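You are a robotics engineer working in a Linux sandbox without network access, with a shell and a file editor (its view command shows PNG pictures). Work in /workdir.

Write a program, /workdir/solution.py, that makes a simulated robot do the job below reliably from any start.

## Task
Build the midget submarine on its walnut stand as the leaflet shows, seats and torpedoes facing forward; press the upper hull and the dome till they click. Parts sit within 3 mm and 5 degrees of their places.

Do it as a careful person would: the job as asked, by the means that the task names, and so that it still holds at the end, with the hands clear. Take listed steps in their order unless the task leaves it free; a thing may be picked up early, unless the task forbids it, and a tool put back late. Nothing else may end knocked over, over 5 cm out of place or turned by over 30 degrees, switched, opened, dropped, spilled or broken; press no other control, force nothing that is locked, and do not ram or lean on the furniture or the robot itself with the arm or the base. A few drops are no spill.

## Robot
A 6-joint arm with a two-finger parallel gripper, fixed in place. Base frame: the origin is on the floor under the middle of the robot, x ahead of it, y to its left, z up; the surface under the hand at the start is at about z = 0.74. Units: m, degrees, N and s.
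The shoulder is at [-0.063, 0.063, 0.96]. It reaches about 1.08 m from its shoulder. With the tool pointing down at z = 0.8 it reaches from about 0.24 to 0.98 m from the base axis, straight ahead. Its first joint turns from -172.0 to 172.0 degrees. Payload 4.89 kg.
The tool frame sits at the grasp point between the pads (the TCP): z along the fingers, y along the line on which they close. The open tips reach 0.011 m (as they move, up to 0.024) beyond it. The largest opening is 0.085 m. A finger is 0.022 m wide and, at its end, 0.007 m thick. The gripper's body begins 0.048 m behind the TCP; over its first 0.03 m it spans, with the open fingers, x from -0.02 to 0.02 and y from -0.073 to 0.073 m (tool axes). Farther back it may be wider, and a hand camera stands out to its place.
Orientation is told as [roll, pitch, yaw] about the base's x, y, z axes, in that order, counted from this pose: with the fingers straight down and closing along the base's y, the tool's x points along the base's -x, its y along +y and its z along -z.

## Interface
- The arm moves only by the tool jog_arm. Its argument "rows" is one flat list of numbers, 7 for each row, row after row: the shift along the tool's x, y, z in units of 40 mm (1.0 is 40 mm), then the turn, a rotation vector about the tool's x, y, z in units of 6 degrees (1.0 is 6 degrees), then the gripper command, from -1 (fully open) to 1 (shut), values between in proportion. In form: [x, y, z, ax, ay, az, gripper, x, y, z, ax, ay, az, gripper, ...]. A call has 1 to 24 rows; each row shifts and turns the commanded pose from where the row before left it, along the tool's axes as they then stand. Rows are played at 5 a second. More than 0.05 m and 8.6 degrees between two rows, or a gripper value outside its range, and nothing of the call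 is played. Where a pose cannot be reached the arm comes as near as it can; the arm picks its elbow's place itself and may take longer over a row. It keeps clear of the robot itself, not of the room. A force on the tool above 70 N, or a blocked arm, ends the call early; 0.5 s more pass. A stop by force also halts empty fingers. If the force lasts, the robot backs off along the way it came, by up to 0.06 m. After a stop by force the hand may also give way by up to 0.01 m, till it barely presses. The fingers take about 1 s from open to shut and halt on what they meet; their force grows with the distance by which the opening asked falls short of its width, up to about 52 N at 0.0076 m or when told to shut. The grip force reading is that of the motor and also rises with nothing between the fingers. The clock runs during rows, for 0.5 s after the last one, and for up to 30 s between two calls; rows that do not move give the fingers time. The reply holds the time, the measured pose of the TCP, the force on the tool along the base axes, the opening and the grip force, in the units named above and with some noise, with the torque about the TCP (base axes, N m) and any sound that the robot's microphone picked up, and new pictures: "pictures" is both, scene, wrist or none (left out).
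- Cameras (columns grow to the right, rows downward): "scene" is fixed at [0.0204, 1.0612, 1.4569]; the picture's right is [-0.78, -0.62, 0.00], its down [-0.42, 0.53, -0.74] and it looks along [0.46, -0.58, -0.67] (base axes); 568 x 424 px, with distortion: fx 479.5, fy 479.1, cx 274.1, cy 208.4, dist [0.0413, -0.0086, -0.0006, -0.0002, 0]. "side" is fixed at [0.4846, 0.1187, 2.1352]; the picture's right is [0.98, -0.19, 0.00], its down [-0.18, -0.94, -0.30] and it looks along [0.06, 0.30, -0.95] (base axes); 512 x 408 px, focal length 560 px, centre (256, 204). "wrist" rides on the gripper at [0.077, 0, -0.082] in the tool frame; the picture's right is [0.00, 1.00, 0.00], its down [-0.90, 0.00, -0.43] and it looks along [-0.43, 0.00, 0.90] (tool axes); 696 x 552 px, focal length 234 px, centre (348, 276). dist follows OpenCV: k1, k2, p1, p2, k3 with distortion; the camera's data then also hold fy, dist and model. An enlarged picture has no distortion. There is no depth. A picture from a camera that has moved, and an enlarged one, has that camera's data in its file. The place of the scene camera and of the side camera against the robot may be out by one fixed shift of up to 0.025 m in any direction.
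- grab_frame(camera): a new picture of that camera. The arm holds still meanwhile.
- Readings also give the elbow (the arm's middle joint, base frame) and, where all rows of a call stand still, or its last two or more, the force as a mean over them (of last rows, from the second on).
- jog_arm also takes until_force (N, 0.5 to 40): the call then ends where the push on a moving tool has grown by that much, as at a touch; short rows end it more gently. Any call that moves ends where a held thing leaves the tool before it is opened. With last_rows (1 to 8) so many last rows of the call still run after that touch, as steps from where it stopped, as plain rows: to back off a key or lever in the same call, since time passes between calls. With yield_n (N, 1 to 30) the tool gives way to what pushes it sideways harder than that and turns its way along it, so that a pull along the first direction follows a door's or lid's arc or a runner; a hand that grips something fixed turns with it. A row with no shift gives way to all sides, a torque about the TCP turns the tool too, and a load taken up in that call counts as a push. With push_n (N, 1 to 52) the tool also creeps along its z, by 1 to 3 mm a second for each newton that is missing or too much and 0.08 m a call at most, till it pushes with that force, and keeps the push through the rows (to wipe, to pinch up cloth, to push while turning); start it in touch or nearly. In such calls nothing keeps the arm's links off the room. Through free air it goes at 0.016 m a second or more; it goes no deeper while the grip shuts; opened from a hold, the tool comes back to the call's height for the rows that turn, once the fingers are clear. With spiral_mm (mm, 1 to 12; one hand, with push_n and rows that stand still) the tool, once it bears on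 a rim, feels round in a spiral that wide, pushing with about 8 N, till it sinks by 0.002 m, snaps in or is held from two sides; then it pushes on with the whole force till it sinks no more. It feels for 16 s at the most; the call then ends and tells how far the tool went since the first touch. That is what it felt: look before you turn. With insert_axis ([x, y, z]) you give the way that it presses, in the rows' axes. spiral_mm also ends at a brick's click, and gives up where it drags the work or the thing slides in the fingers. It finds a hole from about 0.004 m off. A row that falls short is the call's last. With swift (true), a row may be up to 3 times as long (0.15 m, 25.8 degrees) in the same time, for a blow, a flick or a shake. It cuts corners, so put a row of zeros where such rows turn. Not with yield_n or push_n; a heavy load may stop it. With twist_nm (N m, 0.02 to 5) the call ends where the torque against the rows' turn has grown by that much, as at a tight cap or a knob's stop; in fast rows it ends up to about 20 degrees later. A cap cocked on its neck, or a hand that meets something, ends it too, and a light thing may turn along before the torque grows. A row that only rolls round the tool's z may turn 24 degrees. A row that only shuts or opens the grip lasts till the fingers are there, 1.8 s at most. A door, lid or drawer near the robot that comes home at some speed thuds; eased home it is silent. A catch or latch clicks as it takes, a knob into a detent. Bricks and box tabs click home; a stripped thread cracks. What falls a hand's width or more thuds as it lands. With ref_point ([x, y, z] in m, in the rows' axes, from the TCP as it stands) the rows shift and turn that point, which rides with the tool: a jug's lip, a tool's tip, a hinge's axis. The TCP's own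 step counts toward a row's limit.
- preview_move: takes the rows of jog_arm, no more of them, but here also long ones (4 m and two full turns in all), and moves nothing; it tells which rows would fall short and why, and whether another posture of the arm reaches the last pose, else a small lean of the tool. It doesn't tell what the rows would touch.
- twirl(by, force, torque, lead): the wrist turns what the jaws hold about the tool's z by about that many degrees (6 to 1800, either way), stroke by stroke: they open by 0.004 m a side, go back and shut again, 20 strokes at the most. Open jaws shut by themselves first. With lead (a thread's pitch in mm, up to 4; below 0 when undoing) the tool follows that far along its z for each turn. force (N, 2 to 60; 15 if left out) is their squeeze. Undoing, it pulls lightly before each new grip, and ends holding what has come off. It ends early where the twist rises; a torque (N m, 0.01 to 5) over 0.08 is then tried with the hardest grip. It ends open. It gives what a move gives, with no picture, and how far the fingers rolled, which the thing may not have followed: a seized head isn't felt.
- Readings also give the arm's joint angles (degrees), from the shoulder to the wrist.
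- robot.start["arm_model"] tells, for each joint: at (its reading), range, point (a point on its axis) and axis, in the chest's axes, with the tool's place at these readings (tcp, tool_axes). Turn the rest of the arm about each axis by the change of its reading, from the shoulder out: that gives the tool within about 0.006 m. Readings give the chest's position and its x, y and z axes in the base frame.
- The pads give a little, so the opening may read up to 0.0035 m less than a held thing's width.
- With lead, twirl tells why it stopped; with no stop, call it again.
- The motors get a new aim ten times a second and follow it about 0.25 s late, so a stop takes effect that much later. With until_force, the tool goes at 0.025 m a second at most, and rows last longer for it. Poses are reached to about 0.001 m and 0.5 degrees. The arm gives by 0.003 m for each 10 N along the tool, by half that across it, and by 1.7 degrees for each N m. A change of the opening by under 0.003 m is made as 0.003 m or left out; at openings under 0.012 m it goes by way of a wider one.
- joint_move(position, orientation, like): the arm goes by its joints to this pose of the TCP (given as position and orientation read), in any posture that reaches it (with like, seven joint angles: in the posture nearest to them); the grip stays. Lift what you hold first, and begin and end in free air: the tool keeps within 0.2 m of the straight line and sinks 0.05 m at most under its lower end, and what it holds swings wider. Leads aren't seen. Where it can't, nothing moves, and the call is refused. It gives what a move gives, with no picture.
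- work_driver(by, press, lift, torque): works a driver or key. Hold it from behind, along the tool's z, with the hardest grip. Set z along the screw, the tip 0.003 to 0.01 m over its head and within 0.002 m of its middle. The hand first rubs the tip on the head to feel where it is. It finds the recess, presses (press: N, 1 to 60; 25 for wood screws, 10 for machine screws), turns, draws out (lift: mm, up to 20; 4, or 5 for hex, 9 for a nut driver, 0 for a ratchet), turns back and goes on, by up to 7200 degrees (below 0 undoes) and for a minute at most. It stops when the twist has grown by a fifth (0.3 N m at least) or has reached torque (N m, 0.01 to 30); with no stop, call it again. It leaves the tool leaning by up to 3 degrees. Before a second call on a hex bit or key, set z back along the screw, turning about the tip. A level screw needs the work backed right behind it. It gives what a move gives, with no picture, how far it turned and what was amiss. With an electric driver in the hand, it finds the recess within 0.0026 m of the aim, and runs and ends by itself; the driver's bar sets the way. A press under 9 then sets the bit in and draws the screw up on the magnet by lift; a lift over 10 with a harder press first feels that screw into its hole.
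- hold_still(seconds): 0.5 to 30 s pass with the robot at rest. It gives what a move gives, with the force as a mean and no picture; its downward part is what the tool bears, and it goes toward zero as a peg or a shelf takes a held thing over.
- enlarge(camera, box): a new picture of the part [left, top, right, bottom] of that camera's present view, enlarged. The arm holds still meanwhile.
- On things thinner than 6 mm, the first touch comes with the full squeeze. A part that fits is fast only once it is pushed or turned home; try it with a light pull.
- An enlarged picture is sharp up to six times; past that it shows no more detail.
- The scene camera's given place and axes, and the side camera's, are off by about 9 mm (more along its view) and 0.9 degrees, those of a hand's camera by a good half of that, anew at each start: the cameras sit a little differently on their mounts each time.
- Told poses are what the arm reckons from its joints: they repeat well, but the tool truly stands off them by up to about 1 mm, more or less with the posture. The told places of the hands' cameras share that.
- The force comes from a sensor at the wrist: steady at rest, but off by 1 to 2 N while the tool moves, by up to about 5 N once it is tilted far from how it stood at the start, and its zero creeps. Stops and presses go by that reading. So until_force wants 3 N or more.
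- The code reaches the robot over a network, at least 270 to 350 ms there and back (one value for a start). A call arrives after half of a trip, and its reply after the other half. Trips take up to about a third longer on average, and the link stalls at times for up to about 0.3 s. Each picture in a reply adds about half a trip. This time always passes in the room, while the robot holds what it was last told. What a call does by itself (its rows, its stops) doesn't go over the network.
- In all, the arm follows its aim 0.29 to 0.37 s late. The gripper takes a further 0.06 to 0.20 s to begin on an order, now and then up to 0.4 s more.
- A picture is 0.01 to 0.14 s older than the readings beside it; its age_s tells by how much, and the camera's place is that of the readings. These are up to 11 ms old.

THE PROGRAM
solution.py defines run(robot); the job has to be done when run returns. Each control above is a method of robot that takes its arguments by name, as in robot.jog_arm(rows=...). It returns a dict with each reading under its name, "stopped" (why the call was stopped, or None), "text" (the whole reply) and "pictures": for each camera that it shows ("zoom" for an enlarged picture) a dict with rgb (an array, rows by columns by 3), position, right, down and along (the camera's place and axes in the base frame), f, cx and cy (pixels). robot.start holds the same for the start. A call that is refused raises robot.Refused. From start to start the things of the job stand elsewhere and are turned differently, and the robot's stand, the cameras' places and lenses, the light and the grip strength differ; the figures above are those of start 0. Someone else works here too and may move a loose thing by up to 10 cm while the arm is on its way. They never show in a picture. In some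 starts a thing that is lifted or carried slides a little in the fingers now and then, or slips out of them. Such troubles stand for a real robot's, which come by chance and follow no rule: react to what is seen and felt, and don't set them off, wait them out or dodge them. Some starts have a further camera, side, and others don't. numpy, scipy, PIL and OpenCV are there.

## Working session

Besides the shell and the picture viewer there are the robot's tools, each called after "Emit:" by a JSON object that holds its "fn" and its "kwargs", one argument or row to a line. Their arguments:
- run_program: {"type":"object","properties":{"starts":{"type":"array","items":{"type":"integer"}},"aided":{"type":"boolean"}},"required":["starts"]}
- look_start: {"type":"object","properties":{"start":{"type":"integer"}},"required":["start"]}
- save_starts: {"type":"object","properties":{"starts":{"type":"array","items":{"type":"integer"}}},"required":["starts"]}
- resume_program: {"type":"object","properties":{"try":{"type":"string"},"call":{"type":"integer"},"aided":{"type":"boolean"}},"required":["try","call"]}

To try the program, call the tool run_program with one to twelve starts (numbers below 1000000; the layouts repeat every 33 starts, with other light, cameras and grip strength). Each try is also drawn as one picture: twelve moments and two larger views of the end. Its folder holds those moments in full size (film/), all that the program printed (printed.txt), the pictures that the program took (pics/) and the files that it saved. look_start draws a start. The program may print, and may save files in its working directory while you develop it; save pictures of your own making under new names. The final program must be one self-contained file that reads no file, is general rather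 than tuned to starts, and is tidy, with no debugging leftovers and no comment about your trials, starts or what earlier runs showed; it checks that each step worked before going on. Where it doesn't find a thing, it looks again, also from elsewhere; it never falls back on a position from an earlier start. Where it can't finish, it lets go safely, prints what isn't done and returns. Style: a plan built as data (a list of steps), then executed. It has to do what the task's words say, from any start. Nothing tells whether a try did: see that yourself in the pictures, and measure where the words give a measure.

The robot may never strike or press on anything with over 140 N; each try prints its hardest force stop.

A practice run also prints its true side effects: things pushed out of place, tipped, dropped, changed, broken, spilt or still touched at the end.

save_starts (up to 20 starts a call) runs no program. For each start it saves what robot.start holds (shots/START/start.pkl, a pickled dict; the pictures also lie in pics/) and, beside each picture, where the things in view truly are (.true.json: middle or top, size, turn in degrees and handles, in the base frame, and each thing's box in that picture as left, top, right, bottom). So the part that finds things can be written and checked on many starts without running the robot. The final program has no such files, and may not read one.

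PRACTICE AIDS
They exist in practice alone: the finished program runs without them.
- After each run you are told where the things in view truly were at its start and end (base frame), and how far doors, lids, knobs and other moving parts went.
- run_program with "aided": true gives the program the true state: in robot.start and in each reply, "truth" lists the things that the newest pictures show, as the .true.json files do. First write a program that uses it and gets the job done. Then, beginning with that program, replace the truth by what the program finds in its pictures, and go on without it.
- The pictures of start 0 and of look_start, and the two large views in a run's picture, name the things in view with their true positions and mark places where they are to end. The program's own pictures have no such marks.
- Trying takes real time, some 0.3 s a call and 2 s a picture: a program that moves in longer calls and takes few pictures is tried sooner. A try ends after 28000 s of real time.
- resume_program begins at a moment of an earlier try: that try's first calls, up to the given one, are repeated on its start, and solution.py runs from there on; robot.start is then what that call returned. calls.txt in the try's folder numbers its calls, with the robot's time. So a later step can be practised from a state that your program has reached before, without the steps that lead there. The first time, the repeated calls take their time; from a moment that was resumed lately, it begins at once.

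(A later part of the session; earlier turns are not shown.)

```bash
cd /workdir; cat src/80_scout.py
```

```text
# ---------------------------------------------------------------- looking for things and at them

# Spots on the mat with the heading, slant and rise from which they are seen to calibrate the camera.
CALIBRATION = (((-200, -20), -70, 35, 20), ((0, -30), -145, 30, 20), ((0, 0), -95, 35, 15), ((-280, 20), 0, 15, 10),
               ((0, -60), 0, -5, 5), ((280, 20), 0, 15, 10), ((200, -20), 80, 35, 20), ((0, -30), 140, 30, 20))
# Rows across the mat with their least slant, and the stations along each.
SWEEP = ((-110, 15, (400, 200, 0, -200, -400)), (120, 5, (-400, -200, 0, 200, 400)))
# The parts of the bench, by centre and extent, that are searched one by one for a thing that is hard to find.
TILES = [((x, y), (150, 140)) for x in (-375, -125, 125, 375) for y in (-105, 135)]
UNDERSIDE = np.array([(x, y, 23) for x in range(-115, 116, 23) for y in (20, 40, 60)])  # of the boat, on the stand
HEAP = 125  # how high over the mat a fallen part may lie
SURE = 0.55  # the worth from which a find needs no second thought


def heading_of(mat):
    return np.degrees(np.arctan2(mat[1, 1], mat[0, 1]))


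def find_mat(arm, camera):
    """Calibrates the camera on the mat and returns the mat's frame; each time it fails, it looks from elsewhere."""
    views = [View(picture) for picture in arm.robot.start["pictures"].values()]
    for veer in (0, 15, -15, 30):
        with contextlib.suppress(Trouble):
            mat, wide, close = rough_mat(views), [], []
            for spot, heading, slant, rise in CALIBRATION:
                pose = camera.stance(carry(mat, (*spot, 0)), heading_of(mat) + heading + veer, slant, 270, rise)
                if arm.linkage.reaches(pose[None])[0]:
                    arm.move(pose)
                    wide.append(camera.shoot())
                    close.append(camera.shoot((174, 30), 2))
            views += wide
            camera.mount, mat = calibrate(wide, close, mat)
            return mat
    raise Trouble("the camera could not be calibrated on the mat")


class Scout:
    """Keeps the bench's record of things true to what the camera sees."""

    def __init__(self, camera, pilot):
        self.camera, self.pilot, self.bench, self.arm = camera, pilot, pilot.bench, pilot.arm
        self.headings = itertools.cycle((0, 25, -25, 60, -60))
        self.phantoms = []

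    def usable(self, poses):
        poses = np.array(poses)
        poses = poses[self.arm.linkage.reaches(poses, 8)]
        return poses[self.pilot.gaps(poses, 30) >= 30] if len(poses) else poses

    def sweep(self):
        """Pictures of the whole mat and of the table round it, each time from other sides."""
        views, mat, heading = [], self.bench.mat, heading_of(self.bench.mat) + next(self.headings)
        for across, least, stations in SWEEP:
            for along in stations:
                poses = self.usable([self.camera.stance(carry(mat, (along, across, 0)), heading, slant, distance, 15)
                                     for distance in (265, 340) for slant in range(least, 50, 5)])
                if len(poses):
                    self.pilot.travel(poses[0])
                    views += [self.camera.shoot((left, 50), 2) for left in
                              (174 if along < -300 else 348, 174 if along > 300 else 0)]
        return views

    def take_stock(self, focus=None):
        """Looks the bench over, most closely round a focus; if something stays missing, again and under the boat too."""
        for again in (False, True):
            views = [] if focus is None else self.close_ups(padded(focus[None], 70), 3)
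            if again and (stand := self.bench.one(STAND)):
                views += self.close_ups(carry(stand.pose, UNDERSIDE), 4)
            self.account(views + self.sweep(), focus)
            if not self.bench.missing():
                break

    def account(self, views, focus):
        """Finds anew whatever the views do not show where it was."""
        bench = self.bench
        if bench.leaflet is None:
            bench.leaflet = find_leaflet(views, bench.mat)
            if bench.leaflet:
                bench.add_fixture(bench.leaflet, bench.mat)
        evidence = [Evidence(view) for view in views]
        for item in evidence if bench.leaflet else ():
            item.cover(bench.leaflet, bench.mat)
        stand, lost = bench.one(STAND), []
        for thing in [thing for thing in bench.things if thing.root is not stand]:
            find = judge(thing.kind, thing.pose, evidence, bench.without(thing))
            if not plausible(find) or find.worth < 0.6 * thing.worth:
                bench.things.remove(thing)
                lost.append(thing)
        if stand:
            self.follow(stand, evidence)
        for thing, item in itertools.product(bench.things, evidence):
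            item.explain(thing)
        doubtful = []
        for kind in bench.missing():
            if (thing := self.seek(kind, evidence, lost, focus)) and thing.worth < SURE - 0.1:
                doubtful.append(thing)
        for rest in find_rests(evidence, bench.mat):
            if bench.rest_at(rest.middle) is None:
                bench.add_fixture(rest, np.eye(4))
        if stand := bench.one(STAND):
            self.survey(stand)
        for thing in doubtful:
            for _ in range(3):
                with contextlib.suppress(Trouble):
                    self.examine(thing)
                if thing in bench.things or not (thing := self.seek(thing.kind, evidence, lost, focus)):
                    break

    def follow(self, stand, evidence):
        """Finds the stand with all that is built on it, in case it was moved."""
        bench, whole = self.bench.without(*stand.family), stand.whole
        find = judge(whole, stand.pose, evidence, bench)
        if not convincing(find):
            find = search(whole, evidence, bench)
        if not plausible(find):
            raise Trouble("the stand is not in sight")
        stand.move(find.pose)

    def finds(self, kind, evidence, lost, focus):
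        """Searches for a thing: where it was or belongs, round the focus, on the boat, and all over the bench."""
        bench, stand = self.bench, self.bench.one(STAND)
        yield search(kind, evidence, bench)
        guesses = [thing.pose for thing in lost if thing.kind is kind]
        if kind is PERISCOPE:
            guesses += [shift(*rest.middle[:2], bench.mat[2, 3]) for rest in find_rests(evidence, bench.mat)]
        for step in PLAN:
            if step.kind is kind and (carrier := bench.one(step.carrier)) and not carrier.bears(step.place):
                guesses.append(carrier.pose @ shift(step.place))
        for guess in guesses:
            yield judge(kind, guess, evidence, bench, (5, 3, 2, 1.2, 0.7))
        heaps = [] if focus is None else [(focus, (40, 40, HEAP)), (focus, (100, 100, HEAP))]
        if stand and focus is not None:
            heaps += [(carry(stand.pose, (x, 35, 0)), (110, 90, HEAP)) for x in (-100, 90)]
        for centre, extent in heaps:
            yield search(kind, evidence, bench, carry(inverse(bench.mat), centre)[:2], extent)
        for tile in TILES:
            yield search(kind, evidence, bench, *tile)

    def seek(self, kind, evidence, lost, focus):
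        """Puts the best find of a kind on record, if there is one; those far off the mat count for less.

        Finds that did not bear a closer look are passed over, till nothing else is left.
        """
        def rank(find):
            middle = carry(inverse(bench.mat) @ find.pose, kind.shape.middle)
            return find.worth - 0.003 * max((np.abs(middle[:2]) - MAT[:2]).max() - 30, 0)

        bench, best = self.bench, None
        fresh = [item.without([thing for thing in self.phantoms if thing.kind is kind]) for item in evidence]
        for find in self.finds(kind, fresh, lost, focus):
            best = max(best or find, find, key=rank)
            if rank(best) > SURE:
                break
        if not plausible(best):
            self.phantoms = [thing for thing in self.phantoms if thing.kind is not kind]
            return None
        thing = Thing(kind, kind.nearest_twin(best.pose, bench.mat), best.worth)
        bench.things.append(thing)
        for item in evidence:
            item.explain(thing)
        return thing

    def stances(self, points, count, *left_out):
        """Tool poses from which some points are in plain sight, each from another side."""
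        target = (points.min(0) + points.max(0)) / 2
        distance = 150 + 0.6 * np.linalg.norm(points - target, axis=1).max()
        poses = self.usable([self.camera.stance(target, heading, slant, distance + extra, np.clip(35 - slant, 0, 20))
                             for heading in range(0, 360, 20) for slant in (20, 38, 55, 68) for extra in (0, 50, 110)])
        if not len(poses):
            raise Trouble("there is no place to look from")
        near = [(shape, pose) for shape, pose in self.bench.blockers(*left_out)
                if np.linalg.norm(carry(pose, shape.middle) - target) < shape.radius + 150]
        sights = (poses @ self.camera.mount)[:, :3, 3] - target
        worth = np.array([1.5 * np.mean(~hidden(points, target + sight, near)) - np.linalg.norm(sight) / 300
                          - abs(angle(sight, Z) - 42) / 100 for sight in sights])
        chosen, here, sides = [], self.arm.pose, unit(sights[:, :2])
        for _ in range(count):
            spread = np.min([np.minimum(np.linalg.norm(sides - sides[k], axis=1), 1.35) for k in chosen] or [0], axis=0)
            joints = self.arm.linkage.solve(np.r_[[here], poses])[0]
            chosen.append(np.argmax(worth + spread - np.abs(joints[1:] - joints[0]).max(1) / 600))
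            here = poses[chosen[-1]]
        return poses[chosen]

    def close_ups(self, points, count, *left_out):
        views = []
        self.pilot.open_hand()
        for pose in self.stances(points, count, *left_out):
            self.pilot.travel(pose)
            views.append(self.camera.frame_up(padded(points, 14)))
        return views

    def examine(self, thing):
        """Measures a loose thing from close by, and from all round if it is tipped, unclear or has moved."""
        tipped = angle(thing.pose[:3, 2], Z) > 10 and thing.kind.axle is not X
        for count in (4, 4, 4) if tipped else (2, 4, 4, 4):
            before, views = thing.pose, self.close_ups(thing.points, count, thing)
            find = self.recognise(thing, views)
            pose = lettering_up(find.pose, views) if thing.kind is NAMEPLATE else find.pose
            thing.move(thing.kind.nearest_twin(pose, before))
            if thing.kind.same(pose, before, 10, 181 if count > 2 else 30) and (count > 2 or find.support > 0.55):
                return thing.move(self.measure(thing, views).pose)
        raise Trouble(f"the {thing.kind.name} cannot be made out")

    def recognise(self, thing, views):
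        """Finds a loose thing in close-ups of where it was; if it is not there, it is struck from the record."""
        bench, kind = self.bench.without(thing), thing.kind
        evidence = [Evidence(view, bench.things) for view in views]
        find = judge(kind, thing.pose, evidence, bench)
        for extent in ((50, 50), (50, 50, HEAP)):
            if not convincing(find):
                find = search(kind, evidence, bench, carry(inverse(bench.mat), thing.middle)[:2], extent)
        find = disambiguate(kind, find, evidence, bench, thorough=True)
        if not convincing(find):
            self.bench.things.remove(thing)
            self.phantoms.append(thing)
            raise Trouble(f"the {kind.name} is not where it was")
        return find

    def measure(self, thing, views):
        """Fits a thing freely, from where it is thought to be."""
        return best_fit(thing.kind.shape, thing.pose, views, self.bench.blockers(thing),
                        hops_along(*thing.pose[:3, :3].T), slack=(4, 4, 4, 5, 5, 5))

    def confirm(self, part, place, views):
        """A part's fit: square in its place, unless it clearly lies otherwise. The boat as a whole may heel."""
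        square = fit(part.kind.shape, part.kind.nearest_twin(place, part.pose), views, self.bench.blockers(part),
                     (2, 1.5, 1, 0.7), (0.2, 0.2, 0.2, 0.01, 0.01, 0.5))
        odds = -1 if part.kind is LOWER_HULL else 0.22
        free = self.measure(part, views) if square.support < 0.9 - odds else square
        return square if square.support > free.support - odds else free

    def align(self, thing, views):
        """Shifts the stand on the mat till a thing of the assembly, with what is mounted on it, fits the views."""
        found = best_fit(thing.whole.shape, thing.pose, views, self.bench.blockers(*thing.family),
                         hops_along(*thing.pose[:3, :2].T, lengths=(3,)), slack=(3, 3, 0.01, 0.001, 0.001, 1))
        if found.support < 0.4:
            raise Trouble(f"the {thing.kind.name} is not where it should be")
        thing.root.move(found.pose @ inverse(thing.pose) @ thing.root.pose)

    def survey(self, stand):
        """Measures the stand from all round; it is taken to lie flat on the mat."""
        flat = swing(stand.pose[:3, 2], Z) @ frame(stand.pose[:3, :3])
        stand.move(shift(*stand.pose[:2, 3], self.bench.mat[2, 3]) @ flat)
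        self.align(stand, self.close_ups(stand.points, 3, *stand.family))

    def sight(self, thing, points):
        """Places a thing as it lies from where the hand now is: by its own edges, or by all that is joined to it."""
        for subject, room, enough in ((thing, 0, 0.42), (thing.root, 60, 0.34)):
            kind, view = subject.whole if room else thing.kind, self.camera.frame_up(padded(points, room))
            pivot = carry(inverse(subject.pose), points.mean(0))
            found = fit(kind.shape, subject.pose, [view], self.bench.blockers(*subject.family if room else [thing]),
                        (2.5, 1.5, 1, 0.7), (0.6, 0.6, 0.02 if thing.root.kind is STAND else 0.15, 0.001, 0.001, 0.5), pivot=pivot)
            moved = apart(found.pose @ shift(pivot), subject.pose @ shift(pivot))
            if found.support > enough and found.length > 40 and np.all(np.less(moved, (2.5, 3))):
                return thing.root.move(found.pose @ inverse(subject.pose) @ thing.root.pose)
        raise Trouble(f"the {thing.kind.name} is not where it was")

    def sight_load(self, doubt=0.0):
        """Measures how the load sits between the fingers; tells whether it has slid.

        From one picture, a slide downwards looks much like a shift across. So the load is taken to sit
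        as it was gripped, or else to have sunk, or else to have turned too, unless the edges say otherwise.
        """
        arm, kind, guess, closing = self.arm, self.arm.load.kind, self.arm.load_pose, self.arm.pose[:3, 1]
        view = self.camera.frame_up(padded(carry(guess, kind.outermost), 12))
        view.screens.pop()
        down = unit(closing * closing[2] - Z)
        pivot = carry(arm.hold, (0, 0, tip_depth(arm.opening) - 5))
        fitting = dict(shape=kind.shape, guess=guess, views=[view], blockers=(), pivot=pivot, blind=closing)
        sliding = dict(fitting, drift=0.3, axes=np.array([np.cross(closing, down), closing, down]).T)
        turns = [about(carry(guess, pivot), turn(closing, degrees)) for degrees in (5, -5, 12, -12)]
        fits = (fit(**fitting, reaches=(2.5, 1.5, 1, 0.6), slack=(0.5, 0.5, 0.1, 0.1, 0.5, 0.1), axes=arm.pose[:3, :3]),
                best_fit(**sliding, hops=hops_along(down), slack=(0.03, 0.3, 8, 0.3, 0.5, 0.3)),
                best_fit(**sliding, hops=(hops_along(down) + turns) * 2, slack=(0.03, 0.3, 8, 0.3, 10, 0.3)))
        strayed = np.linalg.norm(carry(fits[0].pose, pivot) - carry(guess, pivot)) > 0.9
        choice = np.argmax([found.support - odds * (1 - doubt) for found, odds in zip(fits, (0.3 * strayed, 0.12, 0.24))])
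        if fits[choice].support < (0.35 if choice else 0.25) or not kind.same(fits[choice].pose, guess, 20, 30):
            raise Trouble(f"the {kind.name} has shifted in the fingers")
        arm.hold = inverse(fits[choice].pose) @ arm.pose
        return choice > 0


def lettering_up(pose, views):
    """The nameplate's pose, or that pose upside down if the lettering lies in its lower half."""
    def roughness(pose):
        x, z = np.meshgrid(np.arange(-29, 29, 0.5), np.arange(14.3, 17.5, 0.5))
        strips = [sample(view.shades, view.project(carry(pose, np.stack(
            [x, 0 * x + 2.04 * np.sign(carry(inverse(pose), view.eye)[1]), z], -1)))) for view in views]
        return np.percentile(np.abs(np.diff(strips, axis=2)).mean(-1), 70, axis=(1, 2)).sum()

    flipped = pose @ half_turn(X, NAMEPLATE.shape.middle)
    return flipped if roughness(flipped) > roughness(pose) else pose


def padded(points, by):
    return (points[:, None] + by * np.r_[np.eye(3), -np.eye(3)]).reshape(-1, 3)


def plausible(find):
    return find.worth > 0.1


def convincing(find):
    return find.worth > 0.15 and find.support > 0.4
```

```bash
cd /workdir; cat src/85_hands.py src/90_build.py; cat dev/wrap.py
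```

```text
# ---------------------------------------------------------------- taking and placing

HOVER = 32.0
SQUEEZE = 8.0
TOUCH, LIGHT_TOUCH = 5.0, 3.8
PULL = 8.0
TRIES = [0.55 * np.sqrt(k) * np.array([np.cos(2.4 * k), np.sin(2.4 * k), 0]) for k in range(12)]
# The cradle arms clasp the pillars without any play. So the arms of one side go down beside the pillars
# and bear on them while the others are lowered: (across, up, roll in degrees) from the first touch.
ROCKING = ((-1, 2.4, 2), (-1, -1.3, 2), (3, -1.3, 2), (3, -2.6, 2), (3, -2.6, -1), (0, -2.6, 0))


class Fitter:
    """Takes parts and puts them in their places."""

    def __init__(self, scout):
        self.scout, self.pilot, self.bench, self.arm = scout, scout.pilot, scout.bench, scout.arm

    def take(self, thing, plan):
        arm, back, makeshift = self.arm, shift(0, 0, -HOVER), plan.goal is None
        thing.pose, arm.asked = plan.source, plan.opening
        self.pilot.travel(thing.pose @ plan.hold @ back)
        with contextlib.suppress(*[Trouble] * makeshift):
            self.scout.sight(thing, padded(thing.points, 10))
        tool = thing.pose @ plan.hold
        arm.settle(tool @ back, tool[:3, 2], np.zeros((1, 3)), min(0.9, (plan.opening - plan.width) / 6))
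        if arm.feel(tool, TOUCH, 5):
            raise Trouble("the fingers met something on their way")
        arm.set_opening(0 if makeshift else plan.width - SQUEEZE)
        if not min(plan.width - 2.5, 2.5 if makeshift else 99) < arm.opening < plan.width + 1.5:
            raise Trouble("the fingers did not close on it")
        off = inverse(tool) @ arm.pose
        self.bench.things.remove(thing)
        arm.load, arm.hold = thing, plan.hold @ shift(off[0, 3], 0, off[2, 3]) @ frame(spin(spin_vector(off) * Y))
        if arm.feel(self.lift_off([Z, -tool[:3, 2]] if makeshift else [Z]), PULL, 4):
            self.let_go(plan.opening)
            raise Trouble("it is stuck")

    def lift_off(self, ways):
        """A pose up to a finger's length along one of the ways, where the hand and its load have the most room."""
        poses = np.array([shift(way * length) @ self.arm.aim for way in ways for length in range(6, 29, 2)])
        gaps = self.pilot.gaps(poses, 8).reshape(len(ways), -1)
        worth = gaps.round() + 3 * np.minimum.accumulate(np.minimum(gaps + 1, 0), 1)
        return poses[np.argmax(worth + np.linspace(0, 0.5, gaps.shape[1]))]

    def carry_aside(self, thing, plan):
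        self.take(thing, plan)
        if plan.goal is None:
            self.put_back()
        else:
            self.set_down(plan.goal, plan.release)

    def stand_off(self, tool, way, least):
        """How far back along the way the hand and its load are clear of everything."""
        distances = least + np.arange(0, 60, 3.0)
        poses = np.array([shift(-way * distance) @ tool for distance in distances])
        return distances[np.argmax(np.minimum(self.pilot.gaps(poses, 8), 7.5) + 99 * self.arm.linkage.reaches(poses, 2))]

    def insert(self, step, carrier, local):
        """Feels the load into its place, from a little to one side whenever it lands on the rim.

        A load that twice stops at the same depth in its guide is home, too: it has slid in the fingers.
        """
        arm, corners, stops = self.arm, self.arm.load.kind.outermost, []
        way = carrier.pose[:3, :3] @ step.way
        ahead = corners @ local[:3, :3].T @ step.way
        leading = corners[ahead > ahead.max() - step.depth - 0.5]
        back = shift(-way * self.stand_off(carrier.pose @ local @ arm.hold, way, step.depth + 7))
        self.pilot.travel(back @ carrier.pose @ local @ arm.hold)
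        for k, offset in enumerate(TRIES):
            if k % 3 == 0:
                if self.scout.sight_load(k / len(TRIES)):
                    self.check_hold(carrier.pose @ local, way)
                self.scout.sight(carrier, padded(carry(carrier.pose @ local, corners), 25))
            tool = shift(carry(swing(Z, way), offset)) @ carrier.pose @ local @ arm.hold
            arm.settle(back @ tool, way, carry(inverse(arm.hold), 0.6 * leading + 0.4 * leading.mean(0)),
                       0.35 + np.ptp(leading, axis=0).max() / 1200)
            short = self.seat(step, tool, way)
            if short < (5 if step.click else 2) or any(abs(short - stop) < 0.8 for stop in stops):
                return
            stops += [short] * int(short < min(step.depth - 2.5, 7) and not step.rock)
            if arm.feel(back @ tool, PULL, 4):
                return
        raise Trouble("it does not go into its place")

    def seat(self, step, tool, way):
        """Lowers the load and, if it has entered its guide, pushes it home; returns by how much it stays short."""
        def short(pose):
            return (tool - pose)[:3, 3] @ way

        arm, free = self.arm, self.arm.force
        arm.feel(shift(way * (4 if step.push else -0.5)) @ tool, TOUCH if step.push else LIGHT_TOUCH, 1.5)
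        if short(arm.pose) > step.depth - 2.5 or not step.push:
            return short(arm.pose)
        for side in SIDES * 2 if step.rock else ():
            top = short(arm.pose)
            self.rock(step.rock, side)
            if short(arm.press(way, 12, free, 3)) < max(top - 0.6, 1):
                arm.press(way, 28, free, 3)
                return 0.0
        return short(arm.press(way, 9, free, short(arm.pose) + 1.5))

    def rock(self, pivot, side):
        arm, poses = self.arm, [self.arm.aim]
        for across, up, roll in ROCKING:
            goal = arm.load_pose @ shift(0, side * across, up) @ about(pivot, turn(X, side * roll)) @ arm.hold
            poses += arm.line(poses[-1], goal, 0.7, 0.5) + [goal]
        arm.play(poses[1:], rest=1)

    def point_at(self, *spots):
        """Brings the shut fingers over the easiest of some spots; returns the tool's pose that touches it."""
        arm, over = self.arm, shift(0, 0, 12)
        tools = np.array([spot @ turn(Z, yaw) @ frame(DOWN) @ shift(0, 0, -tip_depth(0))
                          for spot in spots for yaw in (0, 90, 180, 270)])
        joints = arm.linkage.solve(np.r_[[arm.pose], tools])[0]
        room = np.minimum(self.pilot.gaps(over @ tools, 10, 2), self.pilot.gaps(shift(0, 0, 4) @ tools, 10, 2) + 6)
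        tool = tools[np.argmax(room + 99 * arm.linkage.reaches(over @ tools) - np.abs(joints[1:] - joints[0]).max(1) / 400)]
        self.pilot.travel(self.pilot.raised(tool, self.bench.top() + 15))
        arm.set_opening(0)
        self.pilot.travel(over @ tool)
        arm.settle(over @ tool, -Z, np.zeros((1, 3)), 0.6)
        return tool

    def click(self, spot):
        """Presses down at a spot till it clicks."""
        arm, tool = self.arm, self.point_at(spot)
        free = arm.force
        if arm.feel(shift(0, 0, -8) @ tool, TOUCH, 1.5):
            arm.press(-Z, 56, free, 8)
        arm.move(shift(0, 0, 25) @ arm.aim, step=12)

    def right(self, hull):
        """Brings a boat that heels over back onto an even keel, by a push on its higher cradle or torpedo."""
        arm, rise = self.arm, hull.pose[2, 1]
        side = np.sign(rise)
        laden = any(side * carry(inverse(hull.pose), rider.middle)[1] > 40 for rider in hull.riders)
        x, y, radius = (10, CRADLE_Y, 9.08) if laden else (60, CRADLE_Y + 11, 1.5)
        axle = hull.pose @ shift(x, side * y, -15.3)
        tool = self.point_at(*(axle @ turn(X, -side * lean) @ shift(0, 0, radius) for lean in (10, 15, 22)))
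        arm.feel(shift(0, 0, -(y + 6) * abs(rise)) @ tool, 20, 1)
        arm.move(arm.aim @ shift(0, 0, -20), step=10)

    def rate_hold(self, poses, way=-Z):
        """What it would cost to set the load into each pose, held as it is."""
        arm = self.arm
        holds = Holds(*map(np.array, ([arm.hold], [arm.opening], [-1.0], [0.0], [0.0])))
        return rate_holds(self.bench, arm.linkage, arm.load, holds, poses, RELEASE, way).cost[:, 0]

    def check_hold(self, goal, way):
        if self.rate_hold(goal[None], way)[0] == np.inf:
            raise Trouble("it has slid too far in the fingers")

    def set_down(self, goal, opening):
        arm, above = self.arm, shift(0, 0, 20)
        self.pilot.travel(above @ goal @ arm.hold)
        with contextlib.suppress(Trouble):
            self.scout.sight_load()
        if not arm.feel(shift(0, 0, -6) @ goal @ arm.hold, LIGHT_TOUCH, 2):
            arm.feel(shift(0, 0, -25) @ arm.aim, LIGHT_TOUCH, 2)
        self.let_go(opening)

    def put_back(self):
        """Lays the load on a free spot or where it was taken from, or else straight down."""
        arm, load, opening = self.arm, self.arm.load, self.arm.opening + 6
        places = lay_bys(self.bench, load, steady_downs(load.kind)) + lay_bys(self.bench, load, [-arm.load_pose[2, :3]])
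        costs = [np.minimum(self.rate_hold(poses), 99) + 0.3 * k for k, poses in enumerate(places)]
        places, costs = places + [load.pose[None]], costs + [np.array([20])]
        for k in np.argsort([cost.min() for cost in costs]):
            with contextlib.suppress(Trouble):
                if arm.load:
                    self.set_down(places[k][costs[k].argmin()], opening)
        if arm.load:
            arm.feel(shift(0, 0, -400) @ arm.aim, LIGHT_TOUCH, 5)
            self.let_go(opening)

    def let_go(self, opening):
        arm, thing = self.arm, self.arm.load
        thing.pose, arm.load = arm.load_pose, None
        self.bench.things.append(thing)
        arm.set_opening(opening)
        backs = along_z(np.tile(arm.aim, (9, 1, 1)), -np.linspace(HOVER, 0, 9))
        arm.move(backs[np.argmax(np.r_[arm.linkage.reaches(backs[:-1], 2), True])], step=8)

    def withdraw(self):
        """Empties the hand and takes it out from among the things."""
        arm = self.arm
        if arm.load:
            self.put_back()
        elif self.pilot.gaps(arm.pose[None], 10)[0] < 10:
            arm.set_opening(max(arm.asked, arm.opening + 5))
            arm.feel(arm.aim @ shift(0, 0, -HOVER), 15, 5)


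# ---------------------------------------------------------------- carrying out the plan

TRIES_PER_STEP = 12
TOLERANCE = (2.4, 4.0)
MOST_HEEL = 1.5
SNAGS = (Trouble, ValueError, IndexError, cv2.error)


class Builder:
    """Works through the steps of the plan."""

    def __init__(self, scout):
        self.scout, self.fitter, self.bench, self.arm = scout, Fitter(scout), scout.bench, scout.arm
        self.done, self.clicks_before, self.tries = {}, {}, Counter()
        self.surveyed, self.focus = False, None

    def left(self):
        return [step for step in PLAN if step.label not in self.done]

    def silent(self, step):
        """Whether the step's click is still to be heard."""
        return bool(step.click) and self.arm.clicks == self.clicks_before.setdefault(step.label, self.arm.clicks)

    def build(self):
        """Goes on till the plan is done and reviewed, or one step has failed too often; returns what is not done."""
        while True:
            step = next(iter(self.left()), None)
            label = step.label if step else "last look"
            self.tries[label] += 1
            if self.tries[label] > TRIES_PER_STEP:
                return [step.label for step in self.left()] or [label]
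            try:
                if not self.surveyed:
                    self.fitter.withdraw()
                    self.scout.take_stock(self.focus)
                if not self.surveyed or not step or step.kind is UPPER_HULL:
                    self.review()
                self.surveyed = True
                if not step:
                    return [f"the click of the {step.label}" for step in PLAN if self.silent(step)]
                self.advance(step)
            except SNAGS as snag:
                print(f"{label}: {snag}")
                self.surveyed, self.focus = False, np.r_[self.arm.pose[:2, 3], self.bench.mat[2, 3] + 20]

    def advance(self, step):
        """Carries the step's part once: to its place or, if it has to be turned over, to a spot on the mat."""
        bench, fitter = self.bench, self.fitter
        carrier = bench.one(step.carrier)
        loose = [thing for thing in bench.things if thing.kind is step.kind and not thing.carrier]
        if not carrier or not loose:
            raise Trouble(f"the {(step.kind if carrier else step.carrier).name} is not in sight")
        place = carrier.pose @ shift(step.place)
        if step.kind is LOWER_HULL:
            self.make_room(Thing(LOWER_HULL, place))
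        part = min(loose, key=lambda thing: apart(thing.pose, place)[0])
        if not step.kind.same(part.pose, place, 6, 10) or not self.check(step, part, carrier):
            self.scout.examine(part)
            self.clicks_before[step.label] = self.arm.clicks
            goals = np.array([goal for twin in step.kind.twins for goal in variants(step.kind, place @ twin, 2.5)])
            whim = 0.5 * max(self.tries[step.label] - 3, 0)
            plan = plan_carry(bench, self.arm.linkage, part, goals, place[:3, :3] @ step.way, whim)
            if not plan.final:
                return fitter.carry_aside(part, plan)
            fitter.take(part, plan)
            fitter.insert(step, carrier, inverse(carrier.pose) @ plan.goal)
            fitter.let_go(plan.release)
        if self.silent(step):
            fitter.click(carrier.pose @ shift(step.place) @ shift(step.click))
            self.tries[step.label, "press"] += 1
        if not self.check(step, part, carrier):
            raise Trouble("it does not sit in its place")
        if self.silent(step) and self.tries[step.label, "press"] < 3:
            raise Trouble("it has not clicked")
        part.carrier, self.done[step.label] = carrier, part
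        carrier.riders.append(part)

    def make_room(self, hull):
        """Carries the loose parts aside that would be hard to get at under the hull."""
        def cost(part):
            return rate_holds(bench, linkage, part, holds_of(part.kind), np.array(variants(part.kind, part.pose)), PICK).cost.min()

        bench, linkage = self.bench, self.arm.linkage
        for part in [thing for thing in bench.things if thing.kind.small and not thing.carrier]:
            if LOWER_HULL.shape.clearance(carry(inverse(hull.pose), part.points), 70).min() < 70:
                bench.things.append(hull)
                hampered = cost(part)
                bench.things.remove(hull)
                if hampered > cost(part) + 1.2:
                    self.scout.examine(part)
                    spots = lay_bys(bench, part, [-part.pose[2, :3], *steady_downs(part.kind)])
                    goals = spots[self.tries[LOWER_HULL.name] % len(spots) - 1]
                    self.fitter.carry_aside(part, plan_carry(bench, linkage, part, goals, -Z))

    def sits(self, step, part, carrier, views):
        """Whether the views show the part in its place."""
        place = carrier.pose @ shift(step.place)
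        found = self.scout.confirm(part, place, views)
        if found.support > 0.4 and found.length > 25:
            part.move(found.pose)
            return step.kind.same(part.pose, place, *TOLERANCE)
        return False

    def check(self, step, part, carrier):
        """Whether a close look shows the part in its place."""
        views = self.scout.close_ups(padded(part.points, 8), 2, *part.family)
        self.scout.align(carrier, views)
        return self.sits(step, part, carrier, views)

    def review(self):
        """Looks over all that is mounted: rights the boat if it heels, and takes up anew what has left its place."""
        scout, stand, hull = self.scout, self.bench.one(STAND), self.done.get(LOWER_HULL.name)
        if not hull:
            return
        for _ in range(4):
            views = scout.close_ups(np.concatenate([thing.points for thing in stand.family]), 4, *stand.family)
            hull.move(scout.measure(hull, views).pose)
            if abs(90 - angle(hull.pose[:3, 1], Z)) < MOST_HEEL or self.tries["righting"] > 5:
                break
            self.tries["righting"] += 1
            self.fitter.right(hull)
        shut_in = [step.label for step in PLAN if step.place[2] == POCKET_FLOOR and UPPER_HULL.name in self.done]
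        for step in PLAN:
            part = self.done.get(step.label)
            if part and step.kind not in (LOWER_HULL, UPPER_HULL) and step.label not in shut_in:
                pose = part.pose
                in_place = self.sits(step, part, part.carrier, views)
                part.move(pose)
                if not in_place and not self.check(step, part, part.carrier):
                    self.undo(part)
                    raise Trouble(f"the {step.label} has left its place")

    def undo(self, part):
        """Counts a part, and all that was mounted on it, as loose again."""
        part.carrier.riders.remove(part)
        for thing in part.family:
            self.done = {label: other for label, other in self.done.items() if other is not thing}
            thing.carrier, thing.riders = None, []

    def retire(self):
        """Lets go of whatever is held and raises the hand clear of the work."""
        with contextlib.suppress(*SNAGS):
            self.fitter.withdraw()
            pilot = self.scout.pilot
            pilot.travel(pilot.raised(self.arm.pose, self.bench.mat[2, 3] + 230))


def run(robot):
    arm = Arm(robot)
    camera = Camera(arm)
    try:
        bench = Bench(find_mat(arm, camera))
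    except Trouble as trouble:
        print(f"Nothing is done: {trouble}.")
        return
    builder = Builder(Scout(camera, Pilot(arm, bench)))
    left = builder.build()
    builder.retire()
    print(f"Not done: {', '.join(left)}." if left else "The submarine is built.")
"""dev wrapper: logging proxy, checkpoints"""
import resource,sys,pickle,time,os,traceback; sys.path.insert(0,'/workdir/dev')
import sol
from sol import *
np.set_printoptions(suppress=True,precision=2,linewidth=200)
KINDS={k.name:k for k in INVENTORY}
class Proxy:
    def __init__(s,robot,start=None,n=0):
        s.r=robot; s.start=start or robot.start; s.n=n; s.Refused=robot.Refused; s.verbose=False
    def __getattr__(s,name):
        f=getattr(s.r,name)
        def g(**k):
            rep=f(**k); s.n+=1
            if rep.get('stopped') or s.verbose and name!='enlarge' or 'click' in rep['text'] or 'thud' in rep['text']:
                print('   #%d %s t=%.1f'%(s.n,name,rep['time_s']),{a:b for a,b in k.items() if a!='rows'},len(k.get('rows',[]))//7,np.array(rep['position'])*1000,rep['orientation'],'F',rep['wrist_force'],'M',rep['moment'],'op',rep['opening'],rep['finger_force'],'|',rep['stopped'],[l for l in rep['text'].split('\n') if 'click' in l or 'thud' in l],[k for k in rep if k not in s.start and k not in ('text','stopped','mean force')] if 'click' in rep['text'] else '')
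            odd=[l for l in rep['text'].split('\n') if l.split(':')[0] not in USUAL and not l.startswith(('stopped','joints allow'))]
            if odd and name=='jog_arm': print('   #%d ODD'%s.n,odd,[k for k in rep if k not in s.start and k not in USUAL])
            return rep
        return g
USUAL={'time_s','position','orientation','wrist_force','mean force','moment','opening','finger_force','joint angles','elbow','chest position','chest axes','',"joints allow a turn about the tool's z of"}
SHOTS=[]
_shoot=Camera.shoot
def shoot(self,*a,**k):
    v=_shoot(self,*a,**k); v.n=self.arm.robot.n
    with open('shots.pkl','ab') as f: pickle.dump(dict(n=v.n,f=v.f,centre=v.centre,tool=v.tool,opening=self.arm.opening,load=self.arm.load and (self.arm.load.kind.name,self.arm.load_pose),mount=self.mount,cast=v.cast),f)
    return v
Camera.shoot=shoot
def dump_bench(b):
    ix={id(t):i for i,t in enumerate(b.things)}
    return dict(mat=b.mat,things=[(t.kind.name,t.pose,t.carrier is not None,[ix[id(r)] for r in t.riders]) for t in b.things],worth=[t.worth for t in b.things],
        fixtures=[(f.kind.shape.solids,f.pose) for f in b.fixtures[1:]],leaflet=b.leaflet and b.leaflet.solids)
def load_bench(d):
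    b=Bench(d['mat']); b.things=[Thing(KINDS[n],p) for n,p,_,_ in d['things']]
    for t,(_,_,m,r) in zip(b.things,d['things']): t.riders=[b.things[i] for i in r]; [setattr(q,'carrier',t) for q in t.riders]
    for t,w in zip(b.things,d.get('worth',[])): t.worth=w
    for so,p in d['fixtures']: b.add_fixture(Shape(so),p)
    b.leaflet=d['leaflet'] and Shape(d['leaflet'])
    return b
def checkpoint(robot,cam,bench,extra=None,tag=''):
    if not os.path.exists('start.pkl'): pickle.dump(robot.start,open('start.pkl','wb'))
    pickle.dump(dict(n=robot.n,mount=cam.mount,bench=dump_bench(bench),asked=cam.arm.asked,extra=extra),open('ck%d.pkl'%robot.n,'wb'))
    print('== checkpoint',robot.n,tag,'t=%.0f cpu=%.0f mem=%d'%(cam.arm.reply['time_s'],time.process_time(),resource.getrusage(0).ru_maxrss/1024))
def restore(robot,run,n):
    d=pickle.load(open(f'/workdir/runs/{run}/ck{n}.pkl','rb'))
    px=Proxy(robot,pickle.load(open(f'/workdir/runs/{run}/start.pkl','rb')),n)
    arm=Arm(px); arm.note(robot.start); arm.aim=arm.pose; arm.asked=d['asked']; cam=Camera(arm); cam.mount=d['mount']
    return px,arm,cam,load_bench(d['bench']),d['extra']
def rel(ref,T):
    D=inverse(ref)@T; return 't%s r%s'%(D[:3,3].round(2),np.degrees(spin_vector(D)).round(2))
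def show_bench(b):
    for t in b.things: print('  ',t.kind.name,carry(inverse(b.mat),t.middle).round(1),'tilt %.1f'%angle(t.pose[:3,2],Z),'base',t.middle.round(1))
    print('   rests',[carry(inverse(b.mat),f.middle).round().tolist() for f in b.fixtures[1:]])
def logged(cls,name,fn):
    f=getattr(cls,name); inner=getattr(sol,fn)
    def g(self,*a,**k):
        def fit2(shape,guess,views,*b,**c):
            r=inner(shape,guess,views,*b,**c); kn=next((k.name for k in INVENTORY if k.shape is shape),'whole'); print('    %s %s #%s: %s sup %.2f len %d'%(name,kn,views[-1].n,rel(guess,r.pose),r.support,r.length))
            with open('fits.pkl','ab') as fh: pickle.dump(dict(name=name,kind=kn,guess=guess,pose=r.pose,views=[v.n for v in views],bench=[(t.kind.name,t.pose) for t in self.bench.things]),fh)
            return r
        setattr(sol,fn,fit2)
        try: return f(self,*a,**k)
        finally: setattr(sol,fn,inner)
    setattr(cls,name,g)
for n,fn in (('sight','fit'),('measure','best_fit'),('align','best_fit')): logged(Scout,n,fn)
_cf=Scout.confirm
def cf(self,part,place,views):
    f0=sol.fit; out=[]
    def f(*a,**k):
        r=f0(*a,**k)
        if not out: out.append(r); print('    square %s #%s: %s sup %.2f len %d'%(part.kind.name,views[-1].n,rel(a[1],r.pose),r.support,r.length))
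        return r
    sol.fit=f
    try: r=_cf(self,part,place,views)
    finally: sol.fit=f0
    with open('fits.pkl','ab') as fh: pickle.dump(dict(name='confirm',kind=part.kind.name,guess=place,pose=r.pose,views=[v.n for v in views],bench=[(t.kind.name,t.pose) for t in self.bench.things]),fh)
    print('  RESULT',part.kind.name,'square' if r is out[0] else 'FREE',rel(place,part.kind.nearest_twin(r.pose,place)),'%.2f/%d'%(r.support,r.length)); return r
Scout.confirm=cf
_sl=Scout.sight_load
def sl(self,*x):
    a=self.arm; g=a.load_pose; out=[]; f0,b0=sol.fit,sol.best_fit
    def f(*x,**k):
        r=f0(*x,**k)
        if not out: out.append(r)
        return r
    def b(*x,**k): r=b0(*x,**k); out.append(r); return r
    sol.fit,sol.best_fit=f,b; slid=None
    try: slid=_sl(self,*x); return slid
    finally:
        sol.fit,sol.best_fit=f0,b0; print('    %s #%d'%('SLID '+rel(g,a.load_pose) if slid else 'load',a.robot.n),*['%s %.2f/%d |'%(rel(g,r.pose),r.support,r.length) for r in out])
        with open('fits.pkl','ab') as fh: pickle.dump(dict(name='load',kind=a.load.kind.name,guess=g,pose=a.load_pose,views=[a.robot.n]),fh)
Scout.sight_load=sl
_seek=Scout.seek
def seek(self,kind,*ev):
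    t=_seek(self,kind,*ev)
    if getattr(self,'n_stock',0)>1 or not t or t.worth<.45: print('    seek',kind.name,t and '%.2f %s tilt %d'%(t.worth,carry(inverse(self.bench.mat),t.middle).round(),angle(t.pose[:3,2],Z)))
    return t
Scout.seek=seek
_ts=Scout.account
def ts(self,*a): self.n_stock=getattr(self,'n_stock',0)+1; _ts(self,*a); print('  stock taken t=%.0f cpu=%.0f'%(self.arm.reply['time_s'],time.process_time()))
Scout.account=ts
def tolog(): sys.stdout=open('log.txt','w',buffering=1)
def verbose():
    """logs takes, seats, presses, results; checkpoints after each step"""
    take,seat,press,check,rock,play=Fitter.take,Fitter.seat,Arm.press,Builder.check,Fitter.rock,Arm.play
    def take2(s,thing,plan):
        print('TAKE',thing.kind.name,'final %d cost %.1f w %.1f open %d/%d tilt %d>%d'%(plan.final,plan.cost,plan.width,plan.opening,plan.release or -1,angle((plan.source@plan.hold)[:3,2],-Z),-1 if plan.goal is None else angle((plan.goal@plan.hold)[:3,2],-Z)),'tip',carry(plan.hold,(0,0,tip_depth(plan.width))).round(1),'axis',plan.hold[:3,1].round(),'#%d t=%.0f'%(s.arm.robot.n,s.arm.reply['time_s']))
        take(s,thing,plan); print('    held: op %.1f f %s'%(s.arm.opening,s.arm.reply['finger_force']))
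    def seat2(s,step,tool,way):
        g=tool@inverse(s.arm.hold); s.goal=g; r=seat(s,step,tool,way); print('  in %.1f'%r,rel(g,s.arm.load_pose),'#%d'%s.arm.robot.n); return r
    def rock2(s,*a): rock(s,*a); print('  rocked',rel(s.goal,s.arm.load_pose))
    def press2(s,way,force,free,reach):
        out=[]; p0=s.pose
        def play2(*a,**k): r=play(s,*a,**k); out.append('%.1f:%.0f'%((s.pose-p0)[:3,3]@way,(free-s.force)@way)); return r
        s.play=play2
        try: return press(s,way,force,free,reach)
        finally: del s.play; print('  press',force,' '.join(out))
    right=Fitter.right
    def right2(s,hull): print('RIGHTING %.1f'%(90-angle(hull.pose[:3,1],Z))); right(s,hull); print('  force',s.arm.force)
    Fitter.right=right2
    adv=Builder.advance
    def adv2(s,step,*a):
        checkpoint(s.arm.robot,s.scout.camera,s.bench,{k:s.bench.things.index(t) for k,t in s.done.items()},'before '+step.label); adv(s,step,*a)
    Builder.advance=adv2
    Fitter.take,Fitter.seat,Arm.press,Fitter.rock=take2,seat2,press2,rock2
def sabotage(p=.35,most=8,seed=None):
    """practice only: lets go of a part in mid-carry, to exercise the recovery"""
    rng=np.random.default_rng(seed); ins,play=Fitter.insert,Arm.play; st=dict(seen=set(),n=0,armed=None)
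    def ins2(s,step,*a):
        if step.label not in st['seen'] and st['n']<most and rng.random()<p: st['armed']=s.bench
        st['seen'].add(step.label)
        try: ins(s,step,*a)
        finally: st['armed']=None
    def play2(s,poses,*a,**k):
        b=st['armed']
        if not b or len(poses)<4: return play(s,poses,*a,**k)
        st['armed']=None; P=np.array([carry(inverse(b.one(STAND).pose)@T@inverse(s.hold),s.load.kind.shape.middle) for T in poses])
        w=np.r_[0,np.linalg.norm(np.diff(P[:,:2],axis=0),axis=1)]*np.where((np.abs(P[:,0])<190)&(np.abs(P[:,1]-35)<100),1,.12)+1e-6
        i=max(1,rng.choice(len(w),p=w/w.sum())-1); st['n']+=1; print('DROP',s.load.kind.name,'at',P[i].round(),'#%d'%s.robot.n)
        s.load=None; poses=[s.aim,*poses[:i+2]]; g=lambda o:float(np.clip(1-2*o/85,-1,1))
        rows=[[*q[:3,3]/40,*np.degrees(spin_vector(q))/6,g(s.asked+22 if j>=i else s.asked)] for j,q in enumerate(inverse(A)@B for A,B in zip(poses,poses[1:]))]
        rows+=[[0]*6+[g(s.asked+22)]]*2; cut=max(len(rows)-24,0)
        for c in [rows[j:min(j+24,cut)] for j in range(0,cut,24)]+[rows[cut:]]: s.note(s.robot.jog_arm(rows=np.ravel(c).tolist()))
        s.aim=s.pose; s.asked=min(s.asked+22,85); raise Trouble('it slipped out of the fingers')
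    Fitter.insert,Arm.play=ins2,play2
```

```bash
cd /workdir; cat dev/ed.py dev/t19.py dev/mc.py dev/t18.py dev/q.sh dev/p.sh; cat dev/kin.py | head -60
```

```text
def sub(fn,a,b,n=1):
    fn='/workdir/'+fn; s=open(fn).read(); assert a in s,(fn,a); open(fn,'w').write(s.replace(a,b) if n==0 else s.replace(a,b,n))
def cut(fn,a,b,new):
    """replace from marker a up to (not including) marker b; b=None: to the end"""
    fn='/workdir/'+fn; s=open(fn).read(); i=s.index(a); j=len(s) if b is None else s.index(b,i+1); open(fn,'w').write(s[:i]+new+s[j:])
from kin import *
import mc
for a in sys.argv[1:]:
    if ':' in a:
        run,n=a.split(':'); edit=None; n=int(n)
    else:
        run,n,arm,bench,step,part,on,c,down=mc.sample_case(np.random.default_rng(int(a))); k=bench.things.index(part)
        def edit(b): b.things[k].pose=part.pose
        print(a,step.label,c.round())
    import sol; P=sol.PLAN[:]; _,_,d=state(run,n); sol.PLAN[:]=P[:len(d['extra'])+1]
    dry(run,n,0,edit); sol.PLAN[:]=P
"""Monte-Carlo: can a part that fell near the stand be taken? python mc.py seed n"""
from kin import *
import sol
def cks(run): return sorted(int(f.split('ck')[-1][:-4]) for f in glob.glob(f'/workdir/runs/{run}/ck*.pkl'))
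def sample_case(rng,runs=('029_start3300','029_start3302','029_start3306','029_start3322','029_start3326')):
    while True:
        run=rng.choice(runs); n=rng.choice(cks(run)); arm,bench,d=state(run,n); done=d['extra'] or {}
        step=next((s for s in PLAN if s.label not in done),None)
        if step and step.kind.small: break
    k=step.kind; part=next(t for t in bench.things if t.kind is k and not t.carrier); stand=bench.one(STAND)
    downs,m=map(np.array,zip(*k.footings))
    while True:
        down=downs[rng.choice(len(m),p=m/m.sum())]; on=rng.random()<.35
        xy=rng.uniform((-125,-22),(125,85)) if on else rng.uniform((-160,-57),(160,120))
        P=stand.pose@shift(*xy,(18.1 if on else 0)+((k.outermost-k.shape.middle)@down).max()+.05)@turn(Z,rng.uniform(0,360))@swing(down,-Z)@shift(-k.shape.middle)
        c=carry(inverse(stand.pose)@P,k.balance)
        land=carry(stand.pose,np.r_[c[:2]+rng.normal(size=2)*18,0])+np.outer(np.arange(36,120,4),Z)
        if bench.clearance(land,20,part).min()<k.shape.radius*.3: continue
        if on and not(-122<c[0]<122 and -19<c[1]<82): continue
        if bench.clearance(carry(P,k.fine_skin),2,part).min()>-.3: break
    part.pose=P; return run,n,arm,bench,step,part,on,c,down
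def goals_of(bench,step):
    place=bench.one(step.carrier).pose@shift(step.place)
    return np.array([g for tw in step.kind.twins for g in variants(step.kind,place@tw,2.5)]),place[:3,:3]@step.way
if __name__=='__main__':
    seed,N=int(sys.argv[1]),int(sys.argv[2]); bad=[]; cnt=Counter()
    for i in (range(seed,seed+N) if len(sys.argv)<4 else map(int,sys.argv[3:])):
        run,n,arm,bench,step,part,on,c,down=sample_case(np.random.default_rng(i)); t=time.process_time()
        reg=rate_holds(bench,arm.linkage,part,holds_of(part.kind),np.array(variants(part.kind,part.pose)),PICK).cost.min(); r='%.1f'%reg
        if reg==np.inf:
            try: p=plan_rescue(bench,arm.linkage,part,0); r='pinch %.1f'%p.cost
            except Trouble: r=None
        cnt[bool(on),'fail' if r is None else 'pinch' if reg==np.inf else 'ok']+=1
        if r is None or len(sys.argv)>3: print(i,run[9:],n,step.label,'on stand' if on else 'mat',c.round(),down.round(1),r,'%.0fs'%(time.process_time()-t),flush=True)
    print(dict(cnt))
"""offline take_stock: python t18.py run ck_before ck_after [kind taken out] ; uses the last 23 shots before ck_after"""
from t10 import *
import sol
def stock(run,ck,lo,hi,out=None,seed=0):
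    S=Shots(run); sc=scout_at(run,ck); ns=[n for n in sorted(S.meta) if lo<=n<=hi]; sol.RANDOM=np.random.default_rng(seed)
    vs=[S[n] for n in ns]; k=next(i for i,v in enumerate(vs) if abs(v.f/sc.camera.lens.f-2)<.01 and i>=3); close,sweep=vs[k-3:k],[v for v in vs[k:k+20] if abs(v.f/sc.camera.lens.f-2)<.01]
    A=sum(np.eye(3)-np.outer(r,r) for r in [v.rays(v.size/2) for v in close]); b=sum((np.eye(3)-np.outer(r,r))@v.eye for v in close for r in [v.rays(v.size/2)])
    focus=np.linalg.solve(A,b); focus[2]=sc.bench.mat[2,3]+20
    print(run,[v.n for v in close],len(sweep),'focus',carry(inverse(sc.bench.mat),focus).round())
    if out: sc.bench.things.remove(min([t for t in sc.bench.things if t.kind.name==out[0] and not t.carrier],key=lambda t:np.linalg.norm(t.middle-out[1](sc))))
    sc.close_ups=lambda *a:close; sc.sweep=lambda:sweep; sc.survey=lambda s:None; sc.examine=lambda t:print('  examine',t.kind.name); sc.n_stock=2
    f0=sc.finds
    def finds(kind,*a):
        for f in f0(kind,*a): print('      find %s w %.2f s %.2f m %.2f'%(kind.name,*f[1:]),carry(inverse(sc.bench.mat)@f.pose,kind.shape.middle).round(),int(angle(f.pose[:3,2],Z))); yield f
    sc.finds=finds; t=time.process_time(); sc.take_stock(focus); print('cpu',time.process_time()-t); return sc,close,sweep
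if __name__=='__main__':
    sc,close,sweep=stock('029_start3317',317,325,372,('seat',lambda sc:sc.bench.one(LOWER_HULL).middle))
    s=sc.bench.things[-1]; print(rel(sc.bench.one(LOWER_HULL).pose,s.pose))
    cv2.imwrite('/tmp/a.png',np.hstack([crop(v,s.middle,90,330,[(s.kind.shape,s.pose)]) for v in close])[...,::-1])
    stock('029_start3329',339,342,389)
    stock('029_start3329',390,393,440)
    stock('029_start3329',86,90,139,('lower hull',lambda sc:0))
#!/bin/bash
# just the troubles of a run
/workdir/dev/p.sh $1 ${2:-130} "^    (sight|measure|align|square|load|held|SLID)|checkpoint|^  (in|press|seated|rocked|RESULT|force)|^TAKE.*final 1|ODD|^   #" | sed -E 's/ tip .*#/ #/'
#!/bin/bash
# print a run's log without the noise; third argument: further pattern to leave out
d=$(ls -d /workdir/runs/${1}); sed 's/the force on the tool changed by.*got//' $d/log.txt | grep -v "stopped in row [0-9]*:  \[\]" | grep -Ev "${3:-xxxxx}" | sed -E 's/\[ +/[/g; s/ +\]/]/g; s/([0-9.]) +/\1 /g' | cut -c1-${2:-200}
"""kinematic dry run of the whole plan from a checkpoint, no vision, no physics"""
from wrap import *
import glob
def state(run,n=None):
    run=f'/workdir/runs/{run}'
    if n is None: n=min(int(f.split('ck')[-1][:-4]) for f in glob.glob(f'{run}/ck*.pkl'))
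    d=pickle.load(open(f'{run}/ck{n}.pkl','rb')); st=pickle.load(open(f'{run}/start.pkl','rb'))
    class R: start=st; n=0
    return KArm(R),load_bench(d['bench']),d
class KArm(Arm):
    rows=0; worst=99
    def play(s,poses,rest=0,**o):
        s.rows+=len(poses)+rest+4
        if len(poses):
            if not s.linkage.reaches(np.array(poses),0).all(): print('     !! unreachable rows',traceback.extract_stack(limit=3)[0].name)
            if getattr(s,'bench',None) and traceback.extract_stack(limit=3)[0].name in('travel','click','right','let_go'): s.audit([s.pose]+list(poses))
            s.pose=s.aim=poses[-1]
        s.opening=max(s.asked,getattr(s,'width',0))
    def audit(s,poses):
        P=[between(A,B,k) for A,B in zip(poses,poses[1:]) for k in (.25,.5,.75,1)]; worst=(99,)
        for i,T in enumerate(P):
            op=round(max(s.asked,getattr(s,'width',0)) if s.load or i>16 else s.opening+(s.asked-s.opening)*i/16)
            for t in s.bench.things:
                if np.linalg.norm(t.middle-T[:3,3])<t.kind.shape.radius+150: worst=min(worst,(gripper(op).clearance(carry(inverse(T)@t.pose,t.kind.fine_skin),4).min(),t.kind.name,i,len(P),op))
        if worst[0]<.7: print('     !! close',worst,[f.name for f in traceback.extract_stack(limit=6)[:-2]])
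    def settle(s,goal,*a): s.play([goal])
    def press(s,*a): return s.pose
    def feel(s,goal,force,step):
        f=sys._getframe(1).f_code.co_name
        if f=='set_down': s.play(s.line(s.aim,shift(0,0,6)@goal,step)); return True
        s.play(s.line(s.aim,goal,step)); return f=='click'
class KCam(Camera):
    def frame_up(s,*a): pass
class KScout(Scout):
    def examine(s,t): s.close_ups(t.points,2,t)
    def sight(s,*a): pass
    def sight_load(s,*a): return False
    def measure(s,t,v): return Fit(t.pose,1,99)
    def confirm(s,t,p,v): return Fit(t.pose,1,99)
    def align(s,*a): pass
    def take_stock(s,*a): pass
class KFit(Fitter):
    def take(s,thing,plan):
        s.log.append('%s%s(%.1f %d>%d w%d/%d)'%(thing.kind.name,'' if plan.final else '*',plan.cost,angle((plan.source@plan.hold)[:3,2],-Z),-1 if plan.goal is None else angle((plan.goal@plan.hold)[:3,2],-Z),plan.width,plan.opening)) if plan.cost>s.show or not plan.final else 0
        s.arm.width=plan.width; Fitter.take(s,thing,plan)
    def seat(s,step,tool,*a): s.arm.pose=s.arm.aim=tool; return 0.
    def let_go(s,o): s.arm.width=0; Fitter.let_go(s,o)
    def click(s,*a): Fitter.click(s,*a); s.arm.clicks+=1; return True
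def dry(run,n=None,show=1.5,edit=None):
    arm,bench,d=state(run,n); cam=KCam(arm); cam.mount=d['mount']; b=Builder(KScout(cam,Pilot(arm,bench))); b.fitter=KFit(b.scout); b.fitter.log=[]; b.fitter.show=show
    b.done={k:bench.things[i] for k,i in (d['extra'] or {}).items()}; b.surveyed=True; sol.TRIES_PER_STEP=5; t=time.process_time()
    if edit: edit(bench)
    if os.environ.get('AUDIT'): arm.bench=bench
    b.build(); print(run,'left',len(b.left()),'rows %ds cpu %ds'%(arm.rows/5,time.process_time()-t),' '.join(b.fitter.log)); return b
if __name__=='__main__':
    for r in sys.argv[1:]: dry(r)
```

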